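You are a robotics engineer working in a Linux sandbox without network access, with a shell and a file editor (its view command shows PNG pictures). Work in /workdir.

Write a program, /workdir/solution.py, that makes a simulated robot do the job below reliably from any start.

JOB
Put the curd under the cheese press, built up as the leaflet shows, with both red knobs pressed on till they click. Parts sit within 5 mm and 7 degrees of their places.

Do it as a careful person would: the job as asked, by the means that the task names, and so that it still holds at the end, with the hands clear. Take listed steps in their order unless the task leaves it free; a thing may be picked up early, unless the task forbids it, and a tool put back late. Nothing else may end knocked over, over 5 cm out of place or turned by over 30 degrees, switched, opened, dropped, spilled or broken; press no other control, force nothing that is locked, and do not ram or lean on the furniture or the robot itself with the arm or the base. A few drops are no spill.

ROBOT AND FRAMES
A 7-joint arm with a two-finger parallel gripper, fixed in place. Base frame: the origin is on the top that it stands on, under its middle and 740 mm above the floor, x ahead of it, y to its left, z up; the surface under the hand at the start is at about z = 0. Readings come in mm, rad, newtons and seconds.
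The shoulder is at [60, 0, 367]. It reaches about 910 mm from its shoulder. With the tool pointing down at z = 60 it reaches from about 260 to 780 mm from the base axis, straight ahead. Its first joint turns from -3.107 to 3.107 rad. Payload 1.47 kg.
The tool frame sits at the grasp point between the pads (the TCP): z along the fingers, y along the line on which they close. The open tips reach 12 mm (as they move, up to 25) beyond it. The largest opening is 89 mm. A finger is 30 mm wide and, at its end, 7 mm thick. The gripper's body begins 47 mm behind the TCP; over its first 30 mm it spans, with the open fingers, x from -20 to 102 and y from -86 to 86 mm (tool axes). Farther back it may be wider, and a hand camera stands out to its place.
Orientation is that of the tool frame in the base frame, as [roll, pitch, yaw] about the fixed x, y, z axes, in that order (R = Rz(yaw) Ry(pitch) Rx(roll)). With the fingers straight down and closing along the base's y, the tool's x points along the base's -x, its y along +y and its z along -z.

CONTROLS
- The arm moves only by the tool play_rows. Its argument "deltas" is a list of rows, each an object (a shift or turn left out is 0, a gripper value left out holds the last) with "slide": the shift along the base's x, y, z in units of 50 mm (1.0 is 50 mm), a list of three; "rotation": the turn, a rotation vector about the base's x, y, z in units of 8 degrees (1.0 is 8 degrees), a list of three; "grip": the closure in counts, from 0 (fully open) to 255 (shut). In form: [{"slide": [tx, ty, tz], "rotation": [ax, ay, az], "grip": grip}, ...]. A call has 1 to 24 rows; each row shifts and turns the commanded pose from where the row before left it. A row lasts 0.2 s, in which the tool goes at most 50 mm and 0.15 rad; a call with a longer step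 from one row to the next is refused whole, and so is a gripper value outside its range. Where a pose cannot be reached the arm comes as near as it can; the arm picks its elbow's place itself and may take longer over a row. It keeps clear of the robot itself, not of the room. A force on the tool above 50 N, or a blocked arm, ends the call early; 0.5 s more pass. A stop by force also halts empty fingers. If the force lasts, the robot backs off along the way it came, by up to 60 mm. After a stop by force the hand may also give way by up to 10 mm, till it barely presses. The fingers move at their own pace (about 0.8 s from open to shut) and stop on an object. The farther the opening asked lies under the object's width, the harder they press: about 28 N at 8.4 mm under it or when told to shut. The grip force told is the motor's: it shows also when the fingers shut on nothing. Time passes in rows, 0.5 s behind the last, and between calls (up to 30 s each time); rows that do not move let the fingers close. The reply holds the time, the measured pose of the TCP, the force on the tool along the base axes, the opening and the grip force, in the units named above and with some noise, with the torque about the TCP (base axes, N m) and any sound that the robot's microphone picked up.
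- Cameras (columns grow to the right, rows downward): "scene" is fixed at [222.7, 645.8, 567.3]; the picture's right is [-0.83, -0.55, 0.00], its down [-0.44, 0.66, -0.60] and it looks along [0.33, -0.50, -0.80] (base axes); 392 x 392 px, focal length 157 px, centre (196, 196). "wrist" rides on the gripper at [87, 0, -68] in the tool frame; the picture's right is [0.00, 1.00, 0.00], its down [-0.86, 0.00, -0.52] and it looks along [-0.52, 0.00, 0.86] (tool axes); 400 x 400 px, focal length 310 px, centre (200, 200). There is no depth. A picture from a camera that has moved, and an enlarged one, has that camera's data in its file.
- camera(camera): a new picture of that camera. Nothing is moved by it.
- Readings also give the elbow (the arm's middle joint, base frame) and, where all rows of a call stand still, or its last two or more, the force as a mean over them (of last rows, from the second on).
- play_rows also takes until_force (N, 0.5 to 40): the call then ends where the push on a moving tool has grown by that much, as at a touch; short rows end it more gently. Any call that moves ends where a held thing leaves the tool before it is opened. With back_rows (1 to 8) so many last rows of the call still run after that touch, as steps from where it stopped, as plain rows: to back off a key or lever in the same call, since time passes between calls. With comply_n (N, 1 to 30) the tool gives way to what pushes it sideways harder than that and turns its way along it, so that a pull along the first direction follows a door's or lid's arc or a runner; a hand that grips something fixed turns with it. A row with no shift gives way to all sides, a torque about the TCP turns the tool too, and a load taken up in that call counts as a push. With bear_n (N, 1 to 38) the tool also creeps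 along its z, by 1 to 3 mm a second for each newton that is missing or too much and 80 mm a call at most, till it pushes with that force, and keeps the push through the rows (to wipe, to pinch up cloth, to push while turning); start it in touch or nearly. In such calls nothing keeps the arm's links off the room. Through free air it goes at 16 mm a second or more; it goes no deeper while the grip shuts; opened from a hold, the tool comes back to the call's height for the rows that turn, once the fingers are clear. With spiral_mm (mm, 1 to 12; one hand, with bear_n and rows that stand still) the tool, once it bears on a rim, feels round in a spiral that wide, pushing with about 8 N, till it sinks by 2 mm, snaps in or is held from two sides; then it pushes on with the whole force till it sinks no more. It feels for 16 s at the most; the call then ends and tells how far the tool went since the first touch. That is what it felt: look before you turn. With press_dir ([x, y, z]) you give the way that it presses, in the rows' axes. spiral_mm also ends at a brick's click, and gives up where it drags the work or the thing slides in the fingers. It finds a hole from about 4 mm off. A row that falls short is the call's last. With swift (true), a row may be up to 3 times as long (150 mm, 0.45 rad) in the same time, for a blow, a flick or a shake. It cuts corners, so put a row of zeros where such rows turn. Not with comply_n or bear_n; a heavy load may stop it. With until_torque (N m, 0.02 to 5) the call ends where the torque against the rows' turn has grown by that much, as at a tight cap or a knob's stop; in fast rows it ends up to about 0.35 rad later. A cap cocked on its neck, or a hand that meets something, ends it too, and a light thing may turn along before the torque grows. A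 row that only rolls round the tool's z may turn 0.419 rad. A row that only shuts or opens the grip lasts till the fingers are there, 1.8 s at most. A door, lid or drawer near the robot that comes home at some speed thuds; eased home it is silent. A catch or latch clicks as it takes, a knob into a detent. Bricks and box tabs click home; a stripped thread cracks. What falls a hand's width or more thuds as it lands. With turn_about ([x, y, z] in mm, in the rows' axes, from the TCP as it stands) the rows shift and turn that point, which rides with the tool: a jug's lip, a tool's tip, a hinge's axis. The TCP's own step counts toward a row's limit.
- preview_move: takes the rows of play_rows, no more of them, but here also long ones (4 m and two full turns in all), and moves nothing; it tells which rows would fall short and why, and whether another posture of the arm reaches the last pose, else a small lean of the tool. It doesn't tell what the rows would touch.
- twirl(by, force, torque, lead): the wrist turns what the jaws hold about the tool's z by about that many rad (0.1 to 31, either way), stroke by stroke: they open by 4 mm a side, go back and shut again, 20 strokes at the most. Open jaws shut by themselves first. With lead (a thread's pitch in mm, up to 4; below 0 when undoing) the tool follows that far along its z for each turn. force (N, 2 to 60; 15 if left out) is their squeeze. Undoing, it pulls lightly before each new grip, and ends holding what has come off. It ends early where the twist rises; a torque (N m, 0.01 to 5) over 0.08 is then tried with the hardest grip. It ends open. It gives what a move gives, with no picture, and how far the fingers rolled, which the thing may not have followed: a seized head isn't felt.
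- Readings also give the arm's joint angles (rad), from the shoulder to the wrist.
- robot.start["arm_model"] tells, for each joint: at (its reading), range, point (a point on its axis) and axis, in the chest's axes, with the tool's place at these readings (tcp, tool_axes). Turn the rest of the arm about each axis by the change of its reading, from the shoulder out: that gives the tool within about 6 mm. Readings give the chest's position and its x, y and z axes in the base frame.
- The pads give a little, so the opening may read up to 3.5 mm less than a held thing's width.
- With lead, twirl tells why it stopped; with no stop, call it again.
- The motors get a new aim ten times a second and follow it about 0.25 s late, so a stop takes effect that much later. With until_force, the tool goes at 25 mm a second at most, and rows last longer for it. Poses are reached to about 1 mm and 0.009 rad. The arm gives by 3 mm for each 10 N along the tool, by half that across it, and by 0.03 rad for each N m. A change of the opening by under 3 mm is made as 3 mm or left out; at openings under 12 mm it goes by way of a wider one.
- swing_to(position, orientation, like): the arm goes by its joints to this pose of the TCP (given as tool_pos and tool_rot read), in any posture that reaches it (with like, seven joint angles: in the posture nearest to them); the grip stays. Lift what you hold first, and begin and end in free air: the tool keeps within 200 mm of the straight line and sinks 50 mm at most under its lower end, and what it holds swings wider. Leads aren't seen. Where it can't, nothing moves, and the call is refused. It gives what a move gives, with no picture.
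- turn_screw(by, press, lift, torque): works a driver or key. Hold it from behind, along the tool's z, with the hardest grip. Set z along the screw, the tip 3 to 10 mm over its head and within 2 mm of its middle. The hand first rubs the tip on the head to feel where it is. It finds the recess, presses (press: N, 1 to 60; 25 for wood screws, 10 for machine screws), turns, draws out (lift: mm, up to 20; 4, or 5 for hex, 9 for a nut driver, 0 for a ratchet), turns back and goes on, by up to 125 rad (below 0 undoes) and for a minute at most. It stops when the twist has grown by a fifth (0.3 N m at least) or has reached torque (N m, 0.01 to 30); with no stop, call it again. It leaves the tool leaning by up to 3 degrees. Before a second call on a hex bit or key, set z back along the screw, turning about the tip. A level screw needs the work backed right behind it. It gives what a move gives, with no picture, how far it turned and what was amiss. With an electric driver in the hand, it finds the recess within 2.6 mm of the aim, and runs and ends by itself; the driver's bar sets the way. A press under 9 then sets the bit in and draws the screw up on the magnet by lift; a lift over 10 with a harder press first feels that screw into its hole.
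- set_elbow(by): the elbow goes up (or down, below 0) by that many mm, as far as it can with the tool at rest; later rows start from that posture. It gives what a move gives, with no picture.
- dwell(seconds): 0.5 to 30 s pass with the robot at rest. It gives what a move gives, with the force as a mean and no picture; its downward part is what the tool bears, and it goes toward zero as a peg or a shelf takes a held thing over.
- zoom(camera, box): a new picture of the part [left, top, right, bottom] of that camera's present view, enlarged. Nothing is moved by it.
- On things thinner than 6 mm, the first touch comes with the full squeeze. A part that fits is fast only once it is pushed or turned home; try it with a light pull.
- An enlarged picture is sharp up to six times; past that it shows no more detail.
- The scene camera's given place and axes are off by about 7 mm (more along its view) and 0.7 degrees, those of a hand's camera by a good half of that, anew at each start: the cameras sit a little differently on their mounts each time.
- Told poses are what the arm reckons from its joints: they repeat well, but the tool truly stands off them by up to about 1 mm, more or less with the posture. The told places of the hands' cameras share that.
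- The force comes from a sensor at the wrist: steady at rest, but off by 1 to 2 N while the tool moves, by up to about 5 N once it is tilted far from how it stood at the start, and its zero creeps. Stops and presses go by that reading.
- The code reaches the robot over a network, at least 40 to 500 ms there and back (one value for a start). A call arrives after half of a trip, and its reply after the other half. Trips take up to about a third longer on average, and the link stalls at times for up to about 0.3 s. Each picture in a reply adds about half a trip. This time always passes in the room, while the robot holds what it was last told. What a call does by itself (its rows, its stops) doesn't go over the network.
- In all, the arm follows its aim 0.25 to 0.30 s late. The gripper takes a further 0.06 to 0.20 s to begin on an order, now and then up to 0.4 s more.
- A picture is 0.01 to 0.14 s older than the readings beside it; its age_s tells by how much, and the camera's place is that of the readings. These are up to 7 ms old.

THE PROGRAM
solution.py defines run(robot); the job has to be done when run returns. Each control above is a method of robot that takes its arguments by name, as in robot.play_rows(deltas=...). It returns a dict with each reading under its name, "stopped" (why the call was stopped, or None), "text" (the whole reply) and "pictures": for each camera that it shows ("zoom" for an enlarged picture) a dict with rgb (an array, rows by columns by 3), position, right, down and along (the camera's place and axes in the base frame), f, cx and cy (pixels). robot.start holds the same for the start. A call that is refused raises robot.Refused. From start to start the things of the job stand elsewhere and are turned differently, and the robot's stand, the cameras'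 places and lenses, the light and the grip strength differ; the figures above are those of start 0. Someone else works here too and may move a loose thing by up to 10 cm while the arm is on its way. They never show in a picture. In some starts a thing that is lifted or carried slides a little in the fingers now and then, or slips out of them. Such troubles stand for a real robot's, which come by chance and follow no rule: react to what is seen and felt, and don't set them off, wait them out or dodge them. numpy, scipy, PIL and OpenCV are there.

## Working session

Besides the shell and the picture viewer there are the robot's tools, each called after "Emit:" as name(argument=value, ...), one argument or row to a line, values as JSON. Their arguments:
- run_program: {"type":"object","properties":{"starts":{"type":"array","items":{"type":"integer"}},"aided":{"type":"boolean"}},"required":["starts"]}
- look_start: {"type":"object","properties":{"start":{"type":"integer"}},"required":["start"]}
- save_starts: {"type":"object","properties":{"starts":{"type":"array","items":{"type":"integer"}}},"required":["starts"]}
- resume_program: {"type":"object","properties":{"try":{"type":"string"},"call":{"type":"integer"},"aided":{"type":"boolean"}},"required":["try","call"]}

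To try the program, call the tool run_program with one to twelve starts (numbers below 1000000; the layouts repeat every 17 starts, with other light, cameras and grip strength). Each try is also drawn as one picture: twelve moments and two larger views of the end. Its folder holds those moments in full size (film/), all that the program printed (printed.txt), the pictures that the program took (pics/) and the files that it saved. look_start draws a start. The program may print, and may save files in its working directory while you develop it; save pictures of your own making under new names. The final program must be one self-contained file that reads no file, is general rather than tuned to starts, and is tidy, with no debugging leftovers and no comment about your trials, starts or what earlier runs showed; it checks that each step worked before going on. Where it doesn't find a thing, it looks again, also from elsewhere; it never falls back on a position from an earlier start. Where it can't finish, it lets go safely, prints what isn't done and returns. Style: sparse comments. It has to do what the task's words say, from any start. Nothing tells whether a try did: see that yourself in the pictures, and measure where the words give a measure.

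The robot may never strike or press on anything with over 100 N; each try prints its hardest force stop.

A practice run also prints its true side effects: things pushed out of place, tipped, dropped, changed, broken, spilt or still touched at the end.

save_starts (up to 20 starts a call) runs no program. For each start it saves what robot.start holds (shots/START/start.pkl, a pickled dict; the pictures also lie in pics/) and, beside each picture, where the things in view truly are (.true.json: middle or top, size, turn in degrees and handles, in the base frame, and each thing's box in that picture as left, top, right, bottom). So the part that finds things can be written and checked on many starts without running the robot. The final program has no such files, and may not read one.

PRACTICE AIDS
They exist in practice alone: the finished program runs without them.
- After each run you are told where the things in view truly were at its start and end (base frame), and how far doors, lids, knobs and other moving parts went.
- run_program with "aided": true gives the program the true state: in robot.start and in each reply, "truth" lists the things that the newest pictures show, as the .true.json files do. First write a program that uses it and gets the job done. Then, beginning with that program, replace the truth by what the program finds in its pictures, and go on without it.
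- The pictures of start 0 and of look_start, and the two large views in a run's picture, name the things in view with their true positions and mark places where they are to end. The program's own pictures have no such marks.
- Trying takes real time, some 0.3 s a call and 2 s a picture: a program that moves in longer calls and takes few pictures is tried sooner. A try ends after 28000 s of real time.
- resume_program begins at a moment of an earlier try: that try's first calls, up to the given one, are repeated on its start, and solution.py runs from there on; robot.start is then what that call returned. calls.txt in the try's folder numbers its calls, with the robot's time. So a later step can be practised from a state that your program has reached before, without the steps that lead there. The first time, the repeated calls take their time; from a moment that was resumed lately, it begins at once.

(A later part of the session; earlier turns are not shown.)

Emit:
run_program(
  starts=[122,127,134,135,152,151,131,125,126,121,132,133],
  aided=true,
)

```text
start 122: the program ran to its end; ended at 921 s after 553 calls; force stops 0; side effects: none; picture: runs/030_start122/film.png
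truly, at the start (base frame, mm): cheese press base middle [335.0, 300.0, 42.0], turned 90.0 degrees; guide rod middle [270.0, 95.0, 143.0], turned 90.0 degrees; guide rod middle [270.0, 505.0, 143.0], turned 90.0 degrees; whey dish middle [279.0, -13.0, 24.0], turned 121.0 degrees; draining rack middle [496.0, -57.0, 27.0], turned -10.0 degrees; curd hoop middle [415.0, 105.0, 52.0], turned 90.0 degrees; press follower middle [530.0, 65.0, 44.0], turned 88.0 degrees; pressing bar middle [375.0, 635.0, 62.0], turned -180.0 degrees; large iron weight middle [366.0, 559.0, 25.0], turned -106.0 degrees; medium iron weight middle [455.0, 202.0, 23.0], turned -70.0 degrees; small iron weight middle [383.0, 470.0, 22.0], turned 57.0 degrees; top tie bar middle [525.0, 450.0, 31.0], turned 90.0 degrees; rod end knob middle [219.0, 570.0, 13.0], turned 91.0 degrees; rod end knob middle [450.0, 375.0, 24.0], turned -64.0 degrees; dairy board middle [395.0, 300.0, 17.0], turned 90.0 degrees
truly, at the end (base frame, mm): cheese press base middle [335.0, 300.0, 42.0], turned 90.0 degrees; guide rod middle [334.0, 205.0, 164.0], turned 103.0 degrees; guide rod middle [335.0, 395.0, 164.0], turned 78.0 degrees; whey dish middle [333.0, 301.0, 69.0], turned -175.0 degrees; draining rack middle [335.0, 301.0, 76.0], turned 90.0 degrees; curd hoop middle [335.0, 299.0, 114.0], turned 122.0 degrees; press follower middle [336.0, 301.0, 151.0], turned 127.0 degrees; pressing bar middle [336.0, 300.0, 219.0], turned 90.0 degrees; large iron weight middle [336.0, 301.0, 208.0], turned -120.0 degrees; medium iron weight middle [336.0, 301.0, 228.0], turned -50.0 degrees; small iron weight middle [335.0, 301.0, 245.0], turned 63.0 degrees; top tie bar middle [335.0, 300.0, 274.0], turned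 90.0 degrees; rod end knob middle [335.0, 395.0, 291.0], turned 138.0 degrees; rod end knob middle [334.0, 205.0, 291.0], turned -116.0 degrees
done 13 None
off 2 1 1 1 1 1 1 1 1 1 1 1 1 clicks 2

start 127: the program ran to its end; ended at 757 s after 532 calls; force stops 0; side effects: none; picture: runs/030_start127/film.png
truly, at the start (base frame, mm): cheese press base middle [448.0, 365.0, 42.0], turned 90.0 degrees; guide rod middle [382.0, 160.0, 143.0], turned 90.0 degrees; guide rod middle [385.0, 570.0, 143.0], turned 90.0 degrees; whey dish middle [466.0, 12.0, 24.0], turned 61.0 degrees; draining rack middle [629.0, -10.0, 27.0], turned -36.0 degrees; curd hoop middle [527.0, 169.0, 52.0], turned 90.0 degrees; press follower middle [645.0, 122.0, 44.0], turned 176.0 degrees; pressing bar middle [491.0, 699.0, 62.0], turned 180.0 degrees; large iron weight middle [549.0, 533.0, 25.0], turned -90.0 degrees; medium iron weight middle [463.0, 576.0, 23.0], turned 79.0 degrees; small iron weight middle [561.0, 293.0, 22.0], turned -17.0 degrees; top tie bar middle [639.0, 513.0, 31.0], turned 90.0 degrees; rod end knob middle [283.0, 608.0, 13.0], turned 117.0 degrees; rod end knob middle [394.0, 642.0, 24.0], turned -41.0 degrees; cheese press leaflet middle [182.0, 385.0, 133.0], turned 82.0 degrees
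truly, at the end (base frame, mm): cheese press base middle [448.0, 365.0, 42.0], turned 90.0 degrees; guide rod middle [449.0, 460.0, 164.0], turned 79.0 degrees; whey dish middle [447.0, 365.0, 69.0], turned 118.0 degrees; draining rack middle [448.0, 365.0, 76.0], turned 90.0 degrees; curd hoop middle [449.0, 365.0, 114.0], turned 113.0 degrees; press follower middle [450.0, 366.0, 151.0], turned -153.0 degrees; pressing bar middle [450.0, 365.0, 219.0], turned -91.0 degrees; large iron weight middle [450.0, 365.0, 208.0], turned -124.0 degrees; medium iron weight middle [450.0, 364.0, 228.0], turned 22.0 degrees; small iron weight middle [450.0, 365.0, 245.0], turned 11.0 degrees; top tie bar middle [449.0, 364.0, 274.0], turned 89.0 degrees; rod end knob middle [449.0, 460.0, 291.0], turned 4.0 degrees; rod end knob middle [447.0, 269.0, 291.0], turned -69.0 degrees
done 13 None
off 1 0 1 2 1 1 2 2 2 2 2 1 1 clicks 2

start 134: the program ran to its end; ended at 1983 s after 1238 calls; force stops 0; side effects: none; picture: runs/030_start134/film.png
truly, at the start (base frame, mm): cheese press base middle [350.0, -335.0, 42.0], turned 0.0 degrees; guide rod middle [145.0, -270.0, 143.0], turned 0.0 degrees; guide rod middle [555.0, -270.0, 143.0], turned 0.0 degrees; whey dish middle [11.0, -276.0, 24.0], turned 135.0 degrees; draining rack middle [-3.0, -530.0, 27.0], turned 149.0 degrees; curd hoop middle [305.0, -473.0, 52.0], turned 3.0 degrees; press follower middle [149.0, -545.0, 44.0], turned -175.0 degrees; pressing bar middle [685.0, -375.0, 62.0], turned 90.0 degrees; large iron weight middle [564.0, -454.0, 25.0], turned -48.0 degrees; medium iron weight middle [510.0, -317.0, 23.0], turned 178.0 degrees; small iron weight middle [601.0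, -228.0, 18.0], turned -167.0 degrees; top tie bar middle [500.0, -525.0, 31.0], turned 0.0 degrees; rod end knob middle [784.0, -358.0, 10.0], turned 151.0 degrees; rod end knob middle [762.0, -304.0, 13.0], turned -79.0 degrees; cheese press leaflet middle [449.0, -84.0, 133.0], turned -3.0 degrees; dairy board middle [350.0, -395.0, 17.0], turned 0.0 degrees
truly, at the end (base frame, mm): cheese press base middle [350.0, -335.0, 42.0], turned 0.0 degrees; guide rod middle [255.0, -334.0, 164.0], turned 13.0 degrees; guide rod middle [445.0, -335.0, 164.0], turned -12.0 degrees; whey dish middle [351.0, -334.0, 69.0], turned -160.0 degrees; draining rack middle [351.0, -335.0, 76.0], turned -180.0 degrees; curd hoop middle [350.0, -335.0, 114.0], turned 49.0 degrees; press follower middle [351.0, -336.0, 151.0], turned -143.0 degrees; pressing bar middle [350.0, -334.0, 219.0], turned 180.0 degrees; large iron weight middle [350.0, -335.0, 208.0], turned -40.0 degrees; medium iron weight middle [350.0, -335.0, 228.0], turned 116.0 degrees; small iron weight middle [688.0, -181.0, 19.0], turned -141.0 degrees; top tie bar middle [500.0, -525.0, 31.0], turned 0.0 degrees; cheese press leaflet middle [448.0, -82.0, 133.0], turned -2.0 degrees; dairy board middle [350.0, -395.0, 17.0], turned 0.0 degrees
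FAILED at 9 Trouble('there is no way to take it') ['2:stopped in row 5: the ', '8:stopped in row 5: the ', '8:stopped in row 5: the ', '9:stopped in row 6: the ', '9:there is no way to tak', '9:there is no way to tak', '9:there is no way to tak', '9:there is no way to tak', '9:there is no way to tak', '9:there is no way to tak', '9:there is no way to tak']
off 1 1 0 2 1 1 1 0 0 clicks 0

start 135: the program ran to its end; ended at 695 s after 480 calls; force stops 0; side effects: none; picture: runs/030_start135/film.png
truly, at the start (base frame, mm): cheese press base middle [440.0, 15.0, 42.0], turned 47.0 degrees; guide rod middle [252.0, -90.0, 143.0], turned 47.0 degrees; guide rod middle [534.0, 208.0, 143.0], turned 47.0 degrees; whey dish middle [186.0, -144.0, 24.0], turned 55.0 degrees; draining rack middle [265.0, -284.0, 27.0], turned -144.0 degrees; curd hoop middle [355.0, -163.0, 52.0], turned -42.0 degrees; press follower middle [475.0, -207.0, 44.0], turned -24.0 degrees; pressing bar middle [700.0, 230.0, 62.0], turned 137.0 degrees; large iron weight middle [697.0, 126.0, 25.0], turned 162.0 degrees; medium iron weight middle [540.0, -134.0, 23.0], turned 176.0 degrees; top tie bar middle [681.0, -7.0, 31.0], turned 47.0 degrees; dairy board middle [484.0, -27.0, 17.0], turned 47.0 degrees
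truly, at the end (base frame, mm): cheese press base middle [440.0, 15.0, 42.0], turned 47.0 degrees; guide rod middle [375.0, -55.0, 164.0], turned 62.0 degrees; guide rod middle [505.0, 84.0, 164.0], turned 33.0 degrees; whey dish middle [441.0, 14.0, 69.0], turned 91.0 degrees; draining rack middle [441.0, 15.0, 76.0], turned -133.0 degrees; curd hoop middle [441.0, 14.0, 114.0], turned -24.0 degrees; press follower middle [441.0, 15.0, 151.0], turned 5.0 degrees; pressing bar middle [441.0, 14.0, 219.0], turned 47.0 degrees; large iron weight middle [441.0, 14.0, 208.0], turned 153.0 degrees; medium iron weight middle [441.0, 15.0, 228.0], turned -166.0 degrees; small iron weight middle [441.0, 14.0, 245.0], turned 86.0 degrees; top tie bar middle [440.0, 15.0, 274.0], turned 47.0 degrees; rod end knob middle [505.0, 84.0, 291.0], turned 53.0 degrees; rod end knob middle [375.0, -55.0, 291.0], turned -65.0 degrees
done 13 None
off 1 1 2 1 1 1 1 1 1 1 0 1 1 clicks 2

start 152: the program ran to its end; ended at 702 s after 465 calls; force stops 0; side effects: none; picture: runs/030_start152/film.png
truly, at the start (base frame, mm): cheese press base middle [440.0, 14.0, 42.0], turned 47.0 degrees; guide rod middle [252.0, -90.0, 143.0], turned 47.0 degrees; guide rod middle [534.0, 208.0, 143.0], turned 47.0 degrees; whey dish middle [186.0, -144.0, 24.0], turned 55.0 degrees; draining rack middle [265.0, -284.0, 27.0], turned -144.0 degrees; curd hoop middle [354.0, -163.0, 52.0], turned -42.0 degrees; press follower middle [475.0, -207.0, 44.0], turned -24.0 degrees; pressing bar middle [700.0, 230.0, 62.0], turned 137.0 degrees; large iron weight middle [698.0, 126.0, 25.0], turned 162.0 degrees; medium iron weight middle [540.0, -134.0, 23.0], turned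 176.0 degrees; small iron weight middle [616.0, 167.0, 22.0], turned 101.0 degrees; top tie bar middle [681.0, -7.0, 31.0], turned 47.0 degrees; rod end knob middle [303.0, -76.0, 24.0], turned -20.0 degrees; rod end knob middle [590.0, 221.0, 24.0], turned 27.0 degrees
truly, at the end (base frame, mm): cheese press base middle [440.0, 14.0, 42.0], turned 47.0 degrees; guide rod middle [375.0, -54.0, 164.0], turned 62.0 degrees; guide rod middle [506.0, 83.0, 164.0], turned 30.0 degrees; whey dish middle [440.0, 14.0, 69.0], turned 92.0 degrees; draining rack middle [441.0, 15.0, 76.0], turned -133.0 degrees; curd hoop middle [441.0, 14.0, 114.0], turned -25.0 degrees; press follower middle [442.0, 14.0, 151.0], turned 5.0 degrees; pressing bar middle [441.0, 15.0, 219.0], turned 46.0 degrees; large iron weight middle [441.0, 15.0, 208.0], turned 153.0 degrees; medium iron weight middle [441.0, 14.0, 228.0], turned -166.0 degrees; small iron weight middle [440.0, 14.0, 245.0], turned 87.0 degrees; top tie bar middle [441.0, 14.0, 274.0], turned 47.0 degrees; rod end knob middle [506.0, 83.0, 291.0], turned 53.0 degrees; rod end knob middle [375.0, -54.0, 291.0], turned -65.0 degrees
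done 13 None
off 0 1 1 2 1 1 1 1 1 0 1 1 1 clicks 2

start 151: the program ran to its end; ended at 1141 s after 694 calls; force stops 0; side effects: none; picture: runs/030_start151/film.png
truly, at the start (base frame, mm): cheese press base middle [350.0, -335.0, 42.0], turned 0.0 degrees; guide rod middle [145.0, -270.0, 143.0], turned 0.0 degrees; guide rod middle [555.0, -270.0, 143.0], turned 0.0 degrees; whey dish middle [11.0, -276.0, 24.0], turned 135.0 degrees; draining rack middle [-3.0, -530.0, 27.0], turned 149.0 degrees; curd hoop middle [305.0, -473.0, 52.0], turned 3.0 degrees; press follower middle [149.0, -545.0, 44.0], turned -175.0 degrees; pressing bar middle [685.0, -375.0, 62.0], turned 90.0 degrees; large iron weight middle [564.0, -454.0, 25.0], turned -48.0 degrees; medium iron weight middle [510.0, -317.0, 23.0], turned 178.0 degrees; small iron weight middle [601.0, -228.0, 18.0], turned -167.0 degrees; top tie bar middle [500.0, -525.0, 31.0], turned 0.0 degrees; rod end knob middle [784.0, -358.0, 10.0], turned 151.0 degrees; rod end knob middle [762.0, -304.0, 13.0], turned -79.0 degrees; dairy board middle [350.0, -395.0, 17.0], turned 0.0 degrees; cheese press leaflet middle [449.0, -84.0, 133.0], turned -3.0 degrees
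truly, at the end (base frame, mm): cheese press base middle [350.0, -335.0, 42.0], turned 0.0 degrees; guide rod middle [255.0, -335.0, 164.0], turned 13.0 degrees; guide rod middle [445.0, -335.0, 164.0], turned -13.0 degrees; whey dish middle [350.0, -335.0, 69.0], turned -160.0 degrees; draining rack middle [351.0, -336.0, 76.0], turned 180.0 degrees; curd hoop middle [350.0, -335.0, 114.0], turned 17.0 degrees; press follower middle [351.0, -335.0, 151.0], turned -143.0 degrees; pressing bar middle [351.0, -336.0, 219.0], turned -180.0 degrees; large iron weight middle [351.0, -336.0, 208.0], turned -39.0 degrees; medium iron weight middle [351.0, -337.0, 228.0], turned 119.0 degrees; small iron weight middle [350.0, -337.0, 245.0], turned -169.0 degrees; top tie bar middle [350.0, -335.0, 274.0], turned 0.0 degrees; rod end knob middle [255.0, -335.0, 291.0], turned 105.0 degrees; rod end knob middle [445.0, -335.0, 291.0], turned 78.0 degrees
done 13 ['12:the fingers missed it']
off 0 1 0 1 1 1 1 1 2 2 1 1 1 clicks 2

start 131: the program ran to its end; ended at 1120 s after 668 calls; force stops 0; side effects: none; picture: runs/030_start131/film.png
truly, at the start (base frame, mm): cheese press base middle [300.0, 372.0, 42.0], turned 91.0 degrees; guide rod middle [240.0, 165.0, 143.0], turned 91.0 degrees; guide rod middle [230.0, 575.0, 143.0], turned 91.0 degrees; whey dish middle [296.0, -8.0, 24.0], turned -146.0 degrees; draining rack middle [490.0, 44.0, 27.0], turned -168.0 degrees; curd hoop middle [506.0, 209.0, 52.0], turned 19.0 degrees; press follower middle [497.0, 346.0, 44.0], turned -129.0 degrees; pressing bar middle [331.0, 708.0, 62.0], turned -179.0 degrees; large iron weight middle [397.0, 634.0, 25.0], turned 66.0 degrees; medium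 iron weight middle [408.0, 535.0, 23.0], turned 91.0 degrees; small iron weight middle [270.0, 594.0, 22.0], turned 0.0 degrees; top tie bar middle [486.0, 527.0, 31.0], turned 91.0 degrees; rod end knob middle [487.0, 690.0, 24.0], turned 60.0 degrees; rod end knob middle [283.0, 778.0, 10.0], turned 159.0 degrees; cheese press leaflet middle [33.0, 438.0, 133.0], turned 97.0 degrees
truly, at the end (base frame, mm): cheese press base middle [300.0, 372.0, 42.0], turned 91.0 degrees; guide rod middle [298.0, 467.0, 164.0], turned 81.0 degrees; whey dish middle [301.0, 371.0, 69.0], turned -100.0 degrees; draining rack middle [300.0, 373.0, 76.0], turned -89.0 degrees; curd hoop middle [301.0, 372.0, 114.0], turned 52.0 degrees; press follower middle [301.0, 373.0, 151.0], turned -110.0 degrees; pressing bar middle [300.0, 373.0, 219.0], turned 91.0 degrees; large iron weight middle [301.0, 374.0, 208.0], turned 76.0 degrees; medium iron weight middle [301.0, 374.0, 228.0], turned 155.0 degrees; small iron weight middle [301.0, 373.0, 245.0], turned -121.0 degrees; top tie bar middle [300.0, 372.0, 274.0], turned 91.0 degrees; rod end knob middle [298.0, 467.0, 291.0], turned -100.0 degrees; rod end knob middle [302.0, 277.0, 291.0], turned -92.0 degrees
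done 13 ['9:the fingers missed it']
off 1 1 1 2 1 1 1 2 2 1 0 1 1 clicks 2

start 125: the program ran to its end; ended at 1106 s after 704 calls; force stops 0; side effects: none; picture: runs/030_start125/film.png
truly, at the start (base frame, mm): cheese press base middle [447.0, 342.0, 42.0], turned 91.0 degrees; guide rod middle [387.0, 135.0, 143.0], turned 91.0 degrees; guide rod middle [378.0, 545.0, 143.0], turned 91.0 degrees; whey dish middle [345.0, 12.0, 22.0], turned -78.0 degrees; draining rack middle [656.0, 153.0, 27.0], turned 168.0 degrees; curd hoop middle [497.0, 160.0, 52.0], turned -5.0 degrees; press follower middle [642.0, 4.0, 44.0], turned 161.0 degrees; pressing bar middle [480.0, 677.0, 62.0], turned -179.0 degrees; large iron weight middle [554.0, 589.0, 25.0], turned 91.0 degrees; medium iron weight middle [517.0, 522.0, 23.0], turned -179.0 degrees; small iron weight middle [579.0, 371.0, 22.0], turned 43.0 degrees; top tie bar middle [634.0, 496.0, 31.0], turned 91.0 degrees; rod end knob middle [456.0, 559.0, 24.0], turned -109.0 degrees; rod end knob middle [316.0, 585.0, 13.0], turned 102.0 degrees; dairy board middle [507.0, 343.0, 17.0], turned 91.0 degrees
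truly, at the end (base frame, mm): cheese press base middle [447.0, 342.0, 42.0], turned 91.0 degrees; guide rod middle [446.0, 437.0, 164.0], turned 80.0 degrees; whey dish middle [447.0, 342.0, 69.0], turned 22.0 degrees; draining rack middle [448.0, 342.0, 76.0], turned -89.0 degrees; curd hoop middle [448.0, 343.0, 114.0], turned 1.0 degrees; press follower middle [448.0, 343.0, 151.0], turned -157.0 degrees; pressing bar middle [448.0, 343.0, 219.0], turned -89.0 degrees; large iron weight middle [448.0, 343.0, 208.0], turned 8.0 degrees; medium iron weight middle [449.0, 342.0, 228.0], turned -140.0 degrees; small iron weight middle [448.0, 342.0, 245.0], turned 49.0 degrees; top tie bar middle [447.0, 343.0, 274.0], turned -89.0 degrees; rod end knob middle [449.0, 247.0, 291.0], turned 63.0 degrees; rod end knob middle [446.0, 437.0, 291.0], turned 153.0 degrees
done 13 None
off 0 1 2 2 1 1 1 1 2 1 1 1 1 clicks 2

start 126: the program ran to its end; ended at 2034 s after 1039 calls; force stops 0; side effects: none; picture: runs/030_start126/film.png
truly, at the start (base frame, mm): cheese press base middle [365.0, -338.0, 42.0], turned 2.0 degrees; guide rod middle [158.0, -281.0, 143.0], turned 2.0 degrees; guide rod middle [568.0, -265.0, 143.0], turned 2.0 degrees; whey dish middle [30.0, -232.0, 20.0], turned 109.0 degrees; draining rack middle [32.0, -412.0, 27.0], turned -39.0 degrees; curd hoop middle [174.0, -425.0, 52.0], turned 2.0 degrees; press follower middle [274.0, -522.0, 44.0], turned -92.0 degrees; pressing bar middle [702.0, -365.0, 62.0], turned 92.0 degrees; large iron weight middle [776.0, -414.0, 20.0], turned -176.0 degrees; medium iron weight middle [530.0, -444.0, 23.0], turned 2.0 degrees; small iron weight middle [445.0, -447.0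, 22.0], turned 2.0 degrees; top tie bar middle [523.0, -522.0, 31.0], turned 2.0 degrees; rod end knob middle [554.0, -315.0, 24.0], turned 77.0 degrees; rod end knob middle [593.0, -382.0, 24.0], turned -155.0 degrees; cheese press leaflet middle [480.0, -82.0, 133.0], turned -8.0 degrees; dairy board middle [368.0, -398.0, 17.0], turned 2.0 degrees
truly, at the end (base frame, mm): cheese press base middle [391.0, -363.0, 42.0], turned 17.0 degrees; guide rod middle [301.0, -391.0, 164.0], turned 32.0 degrees; guide rod middle [492.0, -340.0, 164.0], turned 32.0 degrees; whey dish middle [393.0, -364.0, 69.0], turned 162.0 degrees; draining rack middle [394.0, -366.0, 76.0], turned 20.0 degrees; curd hoop middle [394.0, -368.0, 115.0], turned 51.0 degrees; press follower middle [395.0, -369.0, 151.0], turned -53.0 degrees; pressing bar middle [315.0, -263.0, 52.0], turned 12.0 degrees; large iron weight middle [777.0, -414.0, 20.0], turned -176.0 degrees; medium iron weight middle [530.0, -444.0, 23.0], turned 2.0 degrees; small iron weight middle [445.0, -447.0, 22.0], turned 2.0 degrees; top tie bar middle [523.0, -522.0, 31.0], turned 2.0 degrees; rod end knob middle [554.0, -315.0, 24.0], turned 77.0 degrees; rod end knob middle [592.0, -385.0, 24.0], turned -155.0 degrees; cheese press leaflet middle [480.0, -82.0, 133.0], turned -8.0 degrees; dairy board middle [368.0, -398.0, 17.0], turned 2.0 degrees
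FAILED at 6 SystemError('gave up seeking') ['0:stopped in row 3: the ', '0:stopped in row 5: the ', '0:it does not sit in its', '1:stopped in row 3: the ', '6:it does not go in', '6:stopped in row 5: the ', '6:it was not found', '6:it was not found']
off 2 4/y3 6 7 25 20/t6 clicks 0

start 121: the program ran to its end; ended at 830 s after 509 calls; force stops 0; side effects: none; picture: runs/030_start121/film.png
truly, at the start (base frame, mm): cheese press base middle [506.0, -105.0, 42.0], turned 134.0 degrees; guide rod middle [603.0, -297.0, 143.0], turned 134.0 degrees; guide rod middle [317.0, -3.0, 143.0], turned 134.0 degrees; whey dish middle [716.0, -396.0, 24.0], turned -13.0 degrees; draining rack middle [832.0, -273.0, 27.0], turned 121.0 degrees; curd hoop middle [729.0, -136.0, 52.0], turned 138.0 degrees; press follower middle [656.0, -12.0, 44.0], turned 4.0 degrees; pressing bar middle [301.0, 163.0, 62.0], turned -136.0 degrees; large iron weight middle [433.0, 122.0, 25.0], turned -179.0 degrees; medium iron weight middle [355.0, 75.0, 23.0], turned 64.0 degrees; small iron weight middle [591.0, -241.0, 22.0], turned 27.0 degrees; top tie bar middle [537.0, 135.0, 31.0], turned 134.0 degrees; rod end knob middle [279.0, 239.0, 16.0], turned 89.0 degrees; rod end knob middle [577.0, 158.0, 16.0], turned 146.0 degrees; cheese press leaflet middle [328.0, -301.0, 133.0], turned 123.0 degrees; dairy board middle [549.0, -63.0, 17.0], turned 134.0 degrees
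truly, at the end (base frame, mm): cheese press base middle [506.0, -105.0, 42.0], turned 134.0 degrees; guide rod middle [573.0, -173.0, 164.0], turned 144.0 degrees; guide rod middle [440.0, -37.0, 164.0], turned 132.0 degrees; whey dish middle [507.0, -105.0, 69.0], turned 65.0 degrees; draining rack middle [508.0, -104.0, 76.0], turned -44.0 degrees; curd hoop middle [506.0, -105.0, 114.0], turned -178.0 degrees; press follower middle [508.0, -104.0, 151.0], turned -8.0 degrees; pressing bar middle [507.0, -105.0, 219.0], turned 135.0 degrees; large iron weight middle [507.0, -104.0, 208.0], turned 150.0 degrees; medium iron weight middle [507.0, -105.0, 228.0], turned 36.0 degrees; small iron weight middle [507.0, -104.0, 245.0], turned 38.0 degrees; top tie bar middle [506.0, -105.0, 274.0], turned 134.0 degrees; rod end knob middle [440.0, -37.0, 291.0], turned -65.0 degrees; rod end knob middle [573.0, -173.0, 291.0], turned 56.0 degrees
done 13 None
off 1 2 0 2 1 1 1 1 1 1 0 1 1 clicks 2

start 132: the program ran to its end; ended at 1057 s after 669 calls; force stops 0; side effects: none; picture: runs/030_start132/film.png
truly, at the start (base frame, mm): cheese press base middle [335.0, 400.0, 42.0], turned 90.0 degrees; guide rod middle [270.0, 195.0, 143.0], turned 90.0 degrees; guide rod middle [270.0, 605.0, 143.0], turned 90.0 degrees; whey dish middle [312.0, 37.0, 24.0], turned -129.0 degrees; draining rack middle [494.0, 1.0, 25.0], turned 124.0 degrees; curd hoop middle [415.0, 205.0, 52.0], turned 90.0 degrees; press follower middle [535.0, 198.0, 44.0], turned 89.0 degrees; pressing bar middle [375.0, 735.0, 62.0], turned -180.0 degrees; large iron weight middle [349.0, 606.0, 25.0], turned 101.0 degrees; medium iron weight middle [447.0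, 560.0, 23.0], turned 90.0 degrees; small iron weight middle [574.0, 341.0, 8.0], turned -109.0 degrees; top tie bar middle [525.0, 550.0, 31.0], turned 90.0 degrees; rod end knob middle [460.0, 469.0, 24.0], turned -64.0 degrees; rod end knob middle [194.0, 643.0, 10.0], turned -7.0 degrees; dairy board middle [395.0, 400.0, 17.0], turned 90.0 degrees
truly, at the end (base frame, mm): cheese press base middle [335.0, 400.0, 42.0], turned 90.0 degrees; guide rod middle [335.0, 305.0, 164.0], turned 95.0 degrees; guide rod middle [335.0, 495.0, 164.0], turned 80.0 degrees; whey dish middle [335.0, 400.0, 69.0], turned -112.0 degrees; draining rack middle [335.0, 401.0, 76.0], turned -90.0 degrees; curd hoop middle [335.0, 401.0, 114.0], turned 115.0 degrees; press follower middle [335.0, 402.0, 151.0], turned 125.0 degrees; pressing bar middle [335.0, 401.0, 219.0], turned -90.0 degrees; large iron weight middle [335.0, 401.0, 208.0], turned -140.0 degrees; medium iron weight middle [336.0, 401.0, 228.0], turned 45.0 degrees; small iron weight middle [336.0, 401.0, 245.0], turned -56.0 degrees; top tie bar middle [335.0, 401.0, 274.0], turned -90.0 degrees; rod end knob middle [335.0, 305.0, 291.0], turned -140.0 degrees; rod end knob middle [335.0, 495.0, 291.0], turned 6.0 degrees
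done 13 ['7:stopped in row 6: the ']
off 0 1 1 2 1 1 1 1 1 1 1 1 1 clicks 2

start 133: the program ran to its end; ended at 955 s after 672 calls; force stops 0; side effects: none; picture: runs/030_start133/film.png
truly, at the start (base frame, mm): cheese press base middle [390.0, 350.0, 42.0], turned 89.0 degrees; guide rod middle [323.0, 145.0, 143.0], turned 89.0 degrees; guide rod middle [327.0, 555.0, 143.0], turned 89.0 degrees; whey dish middle [279.0, 24.0, 23.0], turned -86.0 degrees; draining rack middle [542.0, -24.0, 27.0], turned 158.0 degrees; curd hoop middle [468.0, 154.0, 52.0], turned 89.0 degrees; press follower middle [621.0, 154.0, 41.0], turned -57.0 degrees; pressing bar middle [433.0, 684.0, 62.0], turned 179.0 degrees; large iron weight middle [514.0, 566.0, 25.0], turned 35.0 degrees; medium iron weight middle [513.0, 278.0, 23.0], turned -90.0 degrees; small iron weight middle [509.0, 373.0, 22.0], turned -158.0 degrees; top tie bar middle [581.0, 498.0, 31.0], turned 89.0 degrees; rod end knob middle [409.0, 754.0, 16.0], turned -142.0 degrees; rod end knob middle [442.0, 499.0, 24.0], turned -81.0 degrees; cheese press leaflet middle [135.0, 368.0, 133.0], turned 83.0 degrees; dairy board middle [450.0, 349.0, 17.0], turned 89.0 degrees
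truly, at the end (base frame, mm): cheese press base middle [390.0, 350.0, 42.0], turned 89.0 degrees; guide rod middle [390.0, 445.0, 164.0], turned 78.0 degrees; whey dish middle [390.0, 350.0, 69.0], turned -96.0 degrees; draining rack middle [391.0, 350.0, 76.0], turned -91.0 degrees; curd hoop middle [390.0, 349.0, 114.0], turned 116.0 degrees; press follower middle [391.0, 350.0, 151.0], turned 37.0 degrees; pressing bar middle [390.0, 351.0, 219.0], turned -91.0 degrees; large iron weight middle [390.0, 351.0, 208.0], turned 99.0 degrees; medium iron weight middle [391.0, 351.0, 228.0], turned -74.0 degrees; small iron weight middle [391.0, 351.0, 245.0], turned -136.0 degrees; top tie bar middle [390.0, 350.0, 274.0], turned -90.0 degrees; rod end knob middle [390.0, 445.0, 291.0], turned -6.0 degrees; rod end knob middle [389.0, 254.0, 291.0], turned -95.0 degrees
done 13 ['7:the fingers missed it']
off 0 1 1 1 1 1 1 1 1 1 0 1 1 clicks 2
```

```bash
cd /workdir/dev && grep -v "steer" ../runs/030_start126/log.txt | cut -c1-200 | head -120
```

```text
 102.4   confirm True pic0 like 0.71 err[-0.6  0.3  1.1] tilt 11.1/11
 118.3   confirm True pic1 like 0.80 err[ 0.5  0.5 -1.4] tilt 18.7/19
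 118.3 survey mount [-0.6  1.7  7.8] [] [('whey dish', [-332.0, 119.0, 21.0], 11), ('large weight', [408.0, -92.0, 19.0], 19), ('first knob', [226.0, -53.0, 24.0], 0), ('second knob', [189.0, 16.0, 23
 118.3 PICK whey dish #70
 132.7   confirm True pic2 like 0.68 err[-0.3  0.4  1.2] tilt 10.9/11
 140.9   picked #85 direct=True cost 15 pitch -22 tight False width 4.4 force [ 0.  -0.6 -1. ]
 142.4    # 87 play_rows stopped in row 3: the held thing left the tool  F [0.0, -0.1, 0.6] w 0.0
 143.6   travel stopped in row 3: the held thi aside 6 #87
 143.6   TROUBLE #87 stopped in row 3: the held thing left the tool; the commanded pose is now the measured one ['insert', 'carry', 'go', 'check']
 143.6   SEEK whey dish
 158.0   confirm True pic3 like 0.66 err[0.1 0.3 0.4] tilt 0.0/0
 158.0   found whey dish [  30.1 -262.7   24.4]
 158.0 PICK whey dish #100
 163.4   confirm True pic4 like 0.71 err[-0.2  0.   0.7] tilt 0.0/0
 170.7    # 109 play_rows stopped in row 5: the held thing left the tool  F [-0.2, 0.3, 0.5] w 0.0
 172.2   TROUBLE #109 stopped in row 5: the held thing left the tool; the commanded pose is now the measured one ['g', 'g', 'pick', 'check']
 172.2   SEEK whey dish
 189.0   confirm True pic5 like 0.62 err[-0.3  0.6  0.4] tilt 0.0/0
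 189.0   found whey dish [  29.7 -266.4   24.4]
 189.0 PICK whey dish #124
 197.5   confirm True pic6 like 0.73 err[-0.6  1.1  0.7] tilt 0.0/0
 208.2   picked #138 direct=True cost 12 pitch 7 tight False width 4.8 force [-0.1  0.8 -1.2]
 223.8   held True pic7 like 0.54 err[-0.6  2.9 -4.2] tilt 1.9/1 like 0.84 err[ 0.2  0.8 -1.6] tilt 0.0/0 d [-0.7 -0.   5.2] [ 0.  -1.9  0. ] guides [ 0.1 -0.2  0. ]
 225.1   held True pic8 like 0.53 err[-0.6  2.7 -4.1] tilt 0.3/2 like 0.85 err[ 0.3  0.9 -1.5] tilt 0.0/0 d [ 0.1  0.  -0.1] [0.  0.2 0. ] guides [0.1 0.1 0. ]
 228.7    # 155 play_rows stopped in row 16: touch  F [-0.6, -1.1, 1.4] w 4.8
 232.5   inserted [-0.  -0.5  0. ] [-0.6 -1.1  1.4]
 235.3   offset 3.0 pic9 like 0.69 err[-0.7 -0.  -0.5] tilt 1.4/0 off [-0.1 -2.9  0.5]
 235.3   TROUBLE #158 it does not sit in its place ['<module>', 'run', 'build', 'fit_part']
 235.3 PICK whey dish #158
 242.9   confirm True pic10 like 0.65 err[-0.6  0.6 -0.6] tilt 1.4/0
 252.0   picked #167 direct=True cost 11 pitch -7 tight False width 4.8 force [-0.3  0.4 -1.3]
 257.3   held True pic11 like 0.61 err[-0.3  0.4 -0.2] tilt 0.6/1 like 0.76 err[-0.8  0.8 -1.5] tilt 0.0/0 d [ 0.1 -0.2  0.6] [-0.1  0.3  0. ] guides [-0.1 -0.1  0. ]
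 258.8   held True pic12 like 0.58 err[ 0.3 -0.3 -0.7] tilt 1.5/1 like 0.79 err[-0.8  0.9 -1.5] tilt 0.0/0 d [-0.  -0.1  0. ] [ 0.1  0.9 -0. ] guides [-0.   0.1  0. ]
 261.5    # 177 play_rows stopped in row 13: touch  F [-0.3, 0.8, 0.9] w 4.8
 264.6   inserted [0.2 0.6 0.5] [-0.3  0.8  0.9]
 267.4   offset 0.8 pic13 like 0.64 err[-1.   0.1 -0.2] tilt 0.8/0 off [-0.2  0.3  0.8]
 267.4 PICK draining rack #180
 274.8   confirm True pic14 like 0.85 err[ 0.2  1.3 -0.9] tilt 0.0/0
 282.4   picked #190 direct=True cost 10 pitch 0 tight False width 4.8 force [-0.3 -0.1 -0.1]
 282.4    # 191 play_rows stopped in row 3: the held thing left the tool  F [-0.3, -0.3, 0.3] w 0.0
 283.9   travel stopped in row 3: the held thi aside 6 #191
 283.9   TROUBLE #191 stopped in row 3: the held thing left the tool; the commanded pose is now the measured one ['insert', 'carry', 'go', 'check']
 283.9   SEEK draining rack
 306.5   confirm True pic15 like 0.80 err[-0.2  0.4 -1.2] tilt 0.0/0
 306.5   found draining rack [  32.8 -410.6   25.8]
 306.5 PICK draining rack #211
 317.8   confirm True pic16 like 0.84 err[-0.8  0.4 -0.9] tilt 0.0/0
 326.1   picked #225 direct=True cost 11 pitch -15 tight False width 4.8 force [-0.7  1.1 -0.4]
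 340.3   held True pic17 like 0.77 err[-1.1  0.8 -1. ] tilt 0.3/0 like 0.60 err[-0.9  0.2 -0.2] tilt 0.8/0 d [-0.2 -0.1 -0. ] [ 0.  -0.2 -0.3] guides [ 0.1  0.1 -0. ]
 341.7   held True pic18 like 0.77 err[-1.2  0.4 -0.9] tilt 0.1/0 like 0.63 err[-0.9  0.2 -0.2] tilt 0.8/0 d [-0.1 -0.1 -0.3] [ 0.  -0.1  0. ] guides [ 0.1 -0.  -0. ]
 343.5    # 241 play_rows stopped in row 14: touch  F [-0.7, 0.8, 0.7] w 4.8
 346.9   inserted [ 0.4 -0.4  0.3] [-0.7  0.8  0.7]
 349.7   offset 0.7 pic19 like 0.74 err[-0.2  0.5 -1. ] tilt 0.2/0 off [ 0.6 -0.4 -0. ]
 349.7 PICK curd hoop #244
 357.2   confirm True pic20 like 0.79 err[-0.4  0.2 -0.9] tilt 0.0/0
 366.8   picked #254 direct=True cost 4 pitch -7 tight False width 6.0 force [-0.3  0.5 -3.3]
 371.9   held True pic21 like 0.61 err[-0.2 -0.2 -0.5] tilt 0.5/1 like 0.62 err[ 0.1  0.5 -1. ] tilt 0.2/0 d [0.4 0.5 4.8] [ 0.4 -0.2 -0.1] guides [ 0.3  0.  -0. ]
 373.5   held True pic22 like 0.59 err[-0.7  0.9 -0.9] tilt 1.1/1 like 0.64 err[ 0.2  0.6 -1. ] tilt 0.2/0 d [-1.8  0.4  0.5] [ 0.5  0.6 -0.1] guides [0.1 0.1 0. ]
 377.2    # 265 play_rows stopped in row 15: touch  F [0.1, 0.2, -2.1] w 6.0
 380.9   inserted [ 0.3 -0.6  0.2] [ 0.1  0.2 -2.1]
 383.7   offset 1.4 pic23 like 0.78 err[-0.2  0.7 -1.1] tilt 0.0/0 off [ 0.6 -1.2  0.4]
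 383.7 PICK follower #268
 389.4   confirm True pic24 like 0.69 err[-0.7  1.  -0.6] tilt 0.0/0
 398.7   picked #277 direct=True cost 5 pitch 0 tight False width 35.6 force [-0.7 -0.1 -0.2]
 404.2   held True pic25 like 0.66 err[-0.6  0.3 -0.5] tilt 0.7/0 like 0.62 err[-0.1  0.8 -1.1] tilt 0.0/0 d [-0.1 -0.4  0.4] [ 0.2 -0.3  0. ] guides [0.1 0.1 0. ]
 405.6   held True pic26 like 0.69 err[-0.1  0.5 -0.3] tilt 0.1/0 like 0.73 err[-0.1  0.8 -1.1] tilt 0.0/0 d [-0.2  0.   0.1] [ 0. -0.  0.] guides [-0.  0.  0.]
 407.4    # 286 play_rows stopped in row 16: touch  F [-0.2, -0.1, 1.1] w 35.6
 411.2   inserted [-0.2  0.2  0.4] [-0.2 -0.1  1.1]
 414.0   offset 0.4 pic27 like 0.68 err[-1.1  0.6 -1.6] tilt 1.1/0 off [-0.4 -0.2 -0.1]
 414.0 PICK first guide rod #289
 432.0   confirm True pic29 like 0.75 err[-0.4  1.  -1.1] tilt 0.1/0
 440.8   picked #299 direct=True cost 4 pitch -15 tight False width 15.6 force [-0.4  1.  -1.2]
 444.6   held True pic31 like 0.75 err[-0.2  0.7 -0.5] tilt 0.4/0 like 0.83 err[-1.   0.8 -1.5] tilt 0.0/0 d [-0.4 -0.1 -0.3] [ 0.   0.1 -0. ] guides [-0.2 -0.   0. ]
 446.1   held True pic33 like 0.72 err[-0.3  1.  -0.9] tilt 0.4/0 like 0.80 err[-1.   0.9 -1.5] tilt 0.0/0 d [-0.2 -0.3 -0. ] [ 0.   0.2 -0. ] guides [0.  0.1 0. ]
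 448.1    # 309 play_rows stopped in row 17: touch  F [-0.1, 0.7, 0.2] w 15.6
 452.0   inserted [ 0.3 -0.7  0.5] [-0.1  0.7  0.2]
 455.1   offset 0.3 pic35 like 0.75 err[-0.2  0.3 -1.4] tilt 0.1/0 off [-0.4  0.1 -0. ]
 455.1 PICK second guide rod #313
 472.0   confirm True pic37 like 0.68 err[-0.8  0.1 -1. ] tilt 0.0/0
 479.9   picked #323 direct=True cost 3 pitch -7 tight False width 16.0 force [-0.5  0.3 -1.1]
 484.7   held True pic39 like 0.80 err[-0.7  0.6 -0.8] tilt 0.3/0 like 0.84 err[-0.9  0.7 -1.5] tilt 0.0/0 d [-0.3 -0.3 -0.1] [ 0.2  0.2 -0. ] guides [ 0.  -0.2 -0. ]
 486.3   held True pic41 like 0.79 err[-1.2  0.4 -0.4] tilt 0.3/0 like 0.71 err[-1.2  1.  -1.4] tilt 0.0/0 d [-0.4 -0.3  0.3] [-0.2 -0.2  0. ] guides [-0.3  0.3  0. ]
 488.4    # 334 play_rows stopped in row 18: touch  F [-0.1, 0.2, 0.3] w 16.0
 492.5   inserted [ 1.4 -0.5  0.5] [-0.1  0.2  0.3]
 495.6   offset 0.4 pic43 like 0.67 err[-1.   0.9 -1.5] tilt 0.2/0 off [ 0.3  0.2 -0. ]
 495.6 PICK pressing bar #338
 509.3   confirm True pic44 like 0.79 err[-0.4  0.8 -0.9] tilt 0.0/0
 519.1   picked #351 direct=True cost 5 pitch 15 tight False width 10.0 force [ 0.  -0.7  2. ]
 531.8   held True pic45 like 0.52 err[-3.8 -6.9 30. ] tilt 3.1/0 like 0.38 err[-0.2  0.3 -1.4] tilt 0.1/0 like 0.47 err[-1.   0.9 -1.5] tilt 0.2/0 d [ 5.4 -0.   2.6] [ 0.  -2.9  1.2] guides [-0. -0. 
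 533.9   held True pic46 like 0.52 err[-3.  -5.1 30.2] tilt 0.3/2 like 0.33 err[-0.2 -0.7 -1.4] tilt 0.1/0 like 0.46 err[-1.9 -0.1 -1.5] tilt 0.2/1 d [-0.1  0.   0.4] [-0.2  0.2  0.5] guides [0. 0. 0.
 538.0    # 367 play_rows stopped in row 5: touch  F [-0.9, -1.2, 0.8] w 10.0
 540.7   held True pic47 like 0.52 err[-1.6 -4.6 22.2] tilt 1.1/2 like 0.09 err[-0.2 -1.7 -1.4] tilt 0.1/1 like 0.55 err[-0.9  0.9 -1.5] tilt 0.2/0 d [-2.2 -0.1  1.6] [-1.   1.2  2.3] guides [0. 0. 0.
 542.7   held True pic48 like 0.53 err[-2.1 -4.9 21.9] tilt 0.7/1 like 0.30 err[-0.2  0.4 -1.4] tilt 0.1/0 like 0.46 err[-0.9 -0.1 -1.5] tilt 0.2/0 d [ 0.1 -0.  -0.1] [ 0.2 -0.5  0.2] guides [0.  0.1 
 546.8    # 376 play_rows stopped in row 7: touch  F [-0.8, -0.7, 1.3] w 10.0
 548.8    # 377 play_rows  {'the tool went since the ': [0.9, -0.3, -0.3]} F [-0.9, -1.1, 6.7] w 10.0
 567.4   held True pic49 like 0.55 err[-1.3 -4.5 20.6] tilt 0.3/2 like 0.26 err[-0.2 -1.6 -1.4] tilt 0.1/1 like 0.42 err[-0.9  0.7 -1.5] tilt 0.2/0 d [-0.5 -0.2  1.4] [-0.6  0.2  2.7] guides [0. 0. 0.
 569.6   held True pic50 like 0.50 err[-1.2 -4.6 20.3] tilt 0.7/1 like 0.37 err[-0.2  0.2 -1.4] tilt 0.1/0 like 0.36 err[-1.  -1.  -1.5] tilt 0.2/1 d [-0.1  0.  -0.1] [ 0.1 -0.4  0.1] guides [-0.1 -0.
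 573.7    # 386 play_rows stopped in row 24: touch  F [-1.2, -0.8, 1.8] w 10.0
 579.1    # 387 play_rows stopped in row 6: touch  F [-1.5, -0.8, 2.0] w 10.0
 583.1   held True pic51 like 0.54 err[-1.6 -3.9 20.1] tilt 0.5/1 like 0.47 err[-0.3  1.1 -1.4] tilt 0.1/0 like 0.51 err[ 0.1  0.8 -1.5] tilt 0.2/0 d [-0.  -0.   0.2] [-0.9  0.   1.8] guides [-0.1 -0.
 585.0   held True pic52 like 0.51 err[-1.3 -4.  19.7] tilt 0.8/1 like 0.48 err[-0.3  1.1 -1.4] tilt 0.1/0 like 0.50 err[ 0.1  0.8 -1.5] tilt 0.2/0 d [-0.1  0.   0.1] [-0.2 -0.9 -0. ] guides [-0. -0. 
 589.0    # 396 play_rows stopped in row 8: touch  F [-0.3, -1.0, -0.1] w 9.6
 596.5    # 398 play_rows stopped in row 24: touch  F [-1.1, -0.8, 2.1] w 9.6
 604.2   TROUBLE #399 it does not go in ['build', 'fit_part', 'g', 'insert']
 619.5   held False pic53 like 0.08 err[-0.4  0.4 20. ] tilt 0.2/1 d [0. 0. 0.] [0. 0. 0.] guides
 621.0    # 412 play_rows stopped in row 5: touch  F [0.5, -1.3, 1.2] w 10.0
 625.5   set aside at [335.  -39.8  23.1] 0
 637.3   standing 4 0.02->0.02 [  0.   0. 257.] pic55 like 0.01 err[-30.2  50.3  -1.4] tilt 0.0/0
 652.1   standing 4 0.06->0.06 [  0.   0. 257.] pic57 like 0.10 err[-23.3   8.7  -1.5] tilt 0.0/3
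 652.1 PICK pressing bar #436
 676.0   confirm True pic58 like 0.78 err[ 0.8  0.6 -2.7] tilt 7.4/7
 700.5   confirm True pic59 like 0.77 err[-0.1 -0.  -2.1] tilt 7.3/7
 708.0   picked #466 direct=True cost 7 pitch -30 tight False width 9.6 force [-0.9 -1.9  0. ]
 708.0    # 467 play_rows stopped in row 5: the held thing left the tool  F [-0.7, -1.7, 0.9] w 0.0
 709.9   travel stopped in row 5: the held thi aside 31 #467
 709.9   TROUBLE #467 stopped in row 5: the held thing left the tool; the commanded pose is now the measured one ['insert', 'carry', 'go', 'check']
 709.9   SEEK pressing bar
 739.0   travel None aside 81 #483
 748.3   confirm True pic60 like 0.69 err[-0.4  0.3 -1.4] tilt 0.0/0
 748.3   found pressing bar [ 690.6 -347.7   50.6]
```

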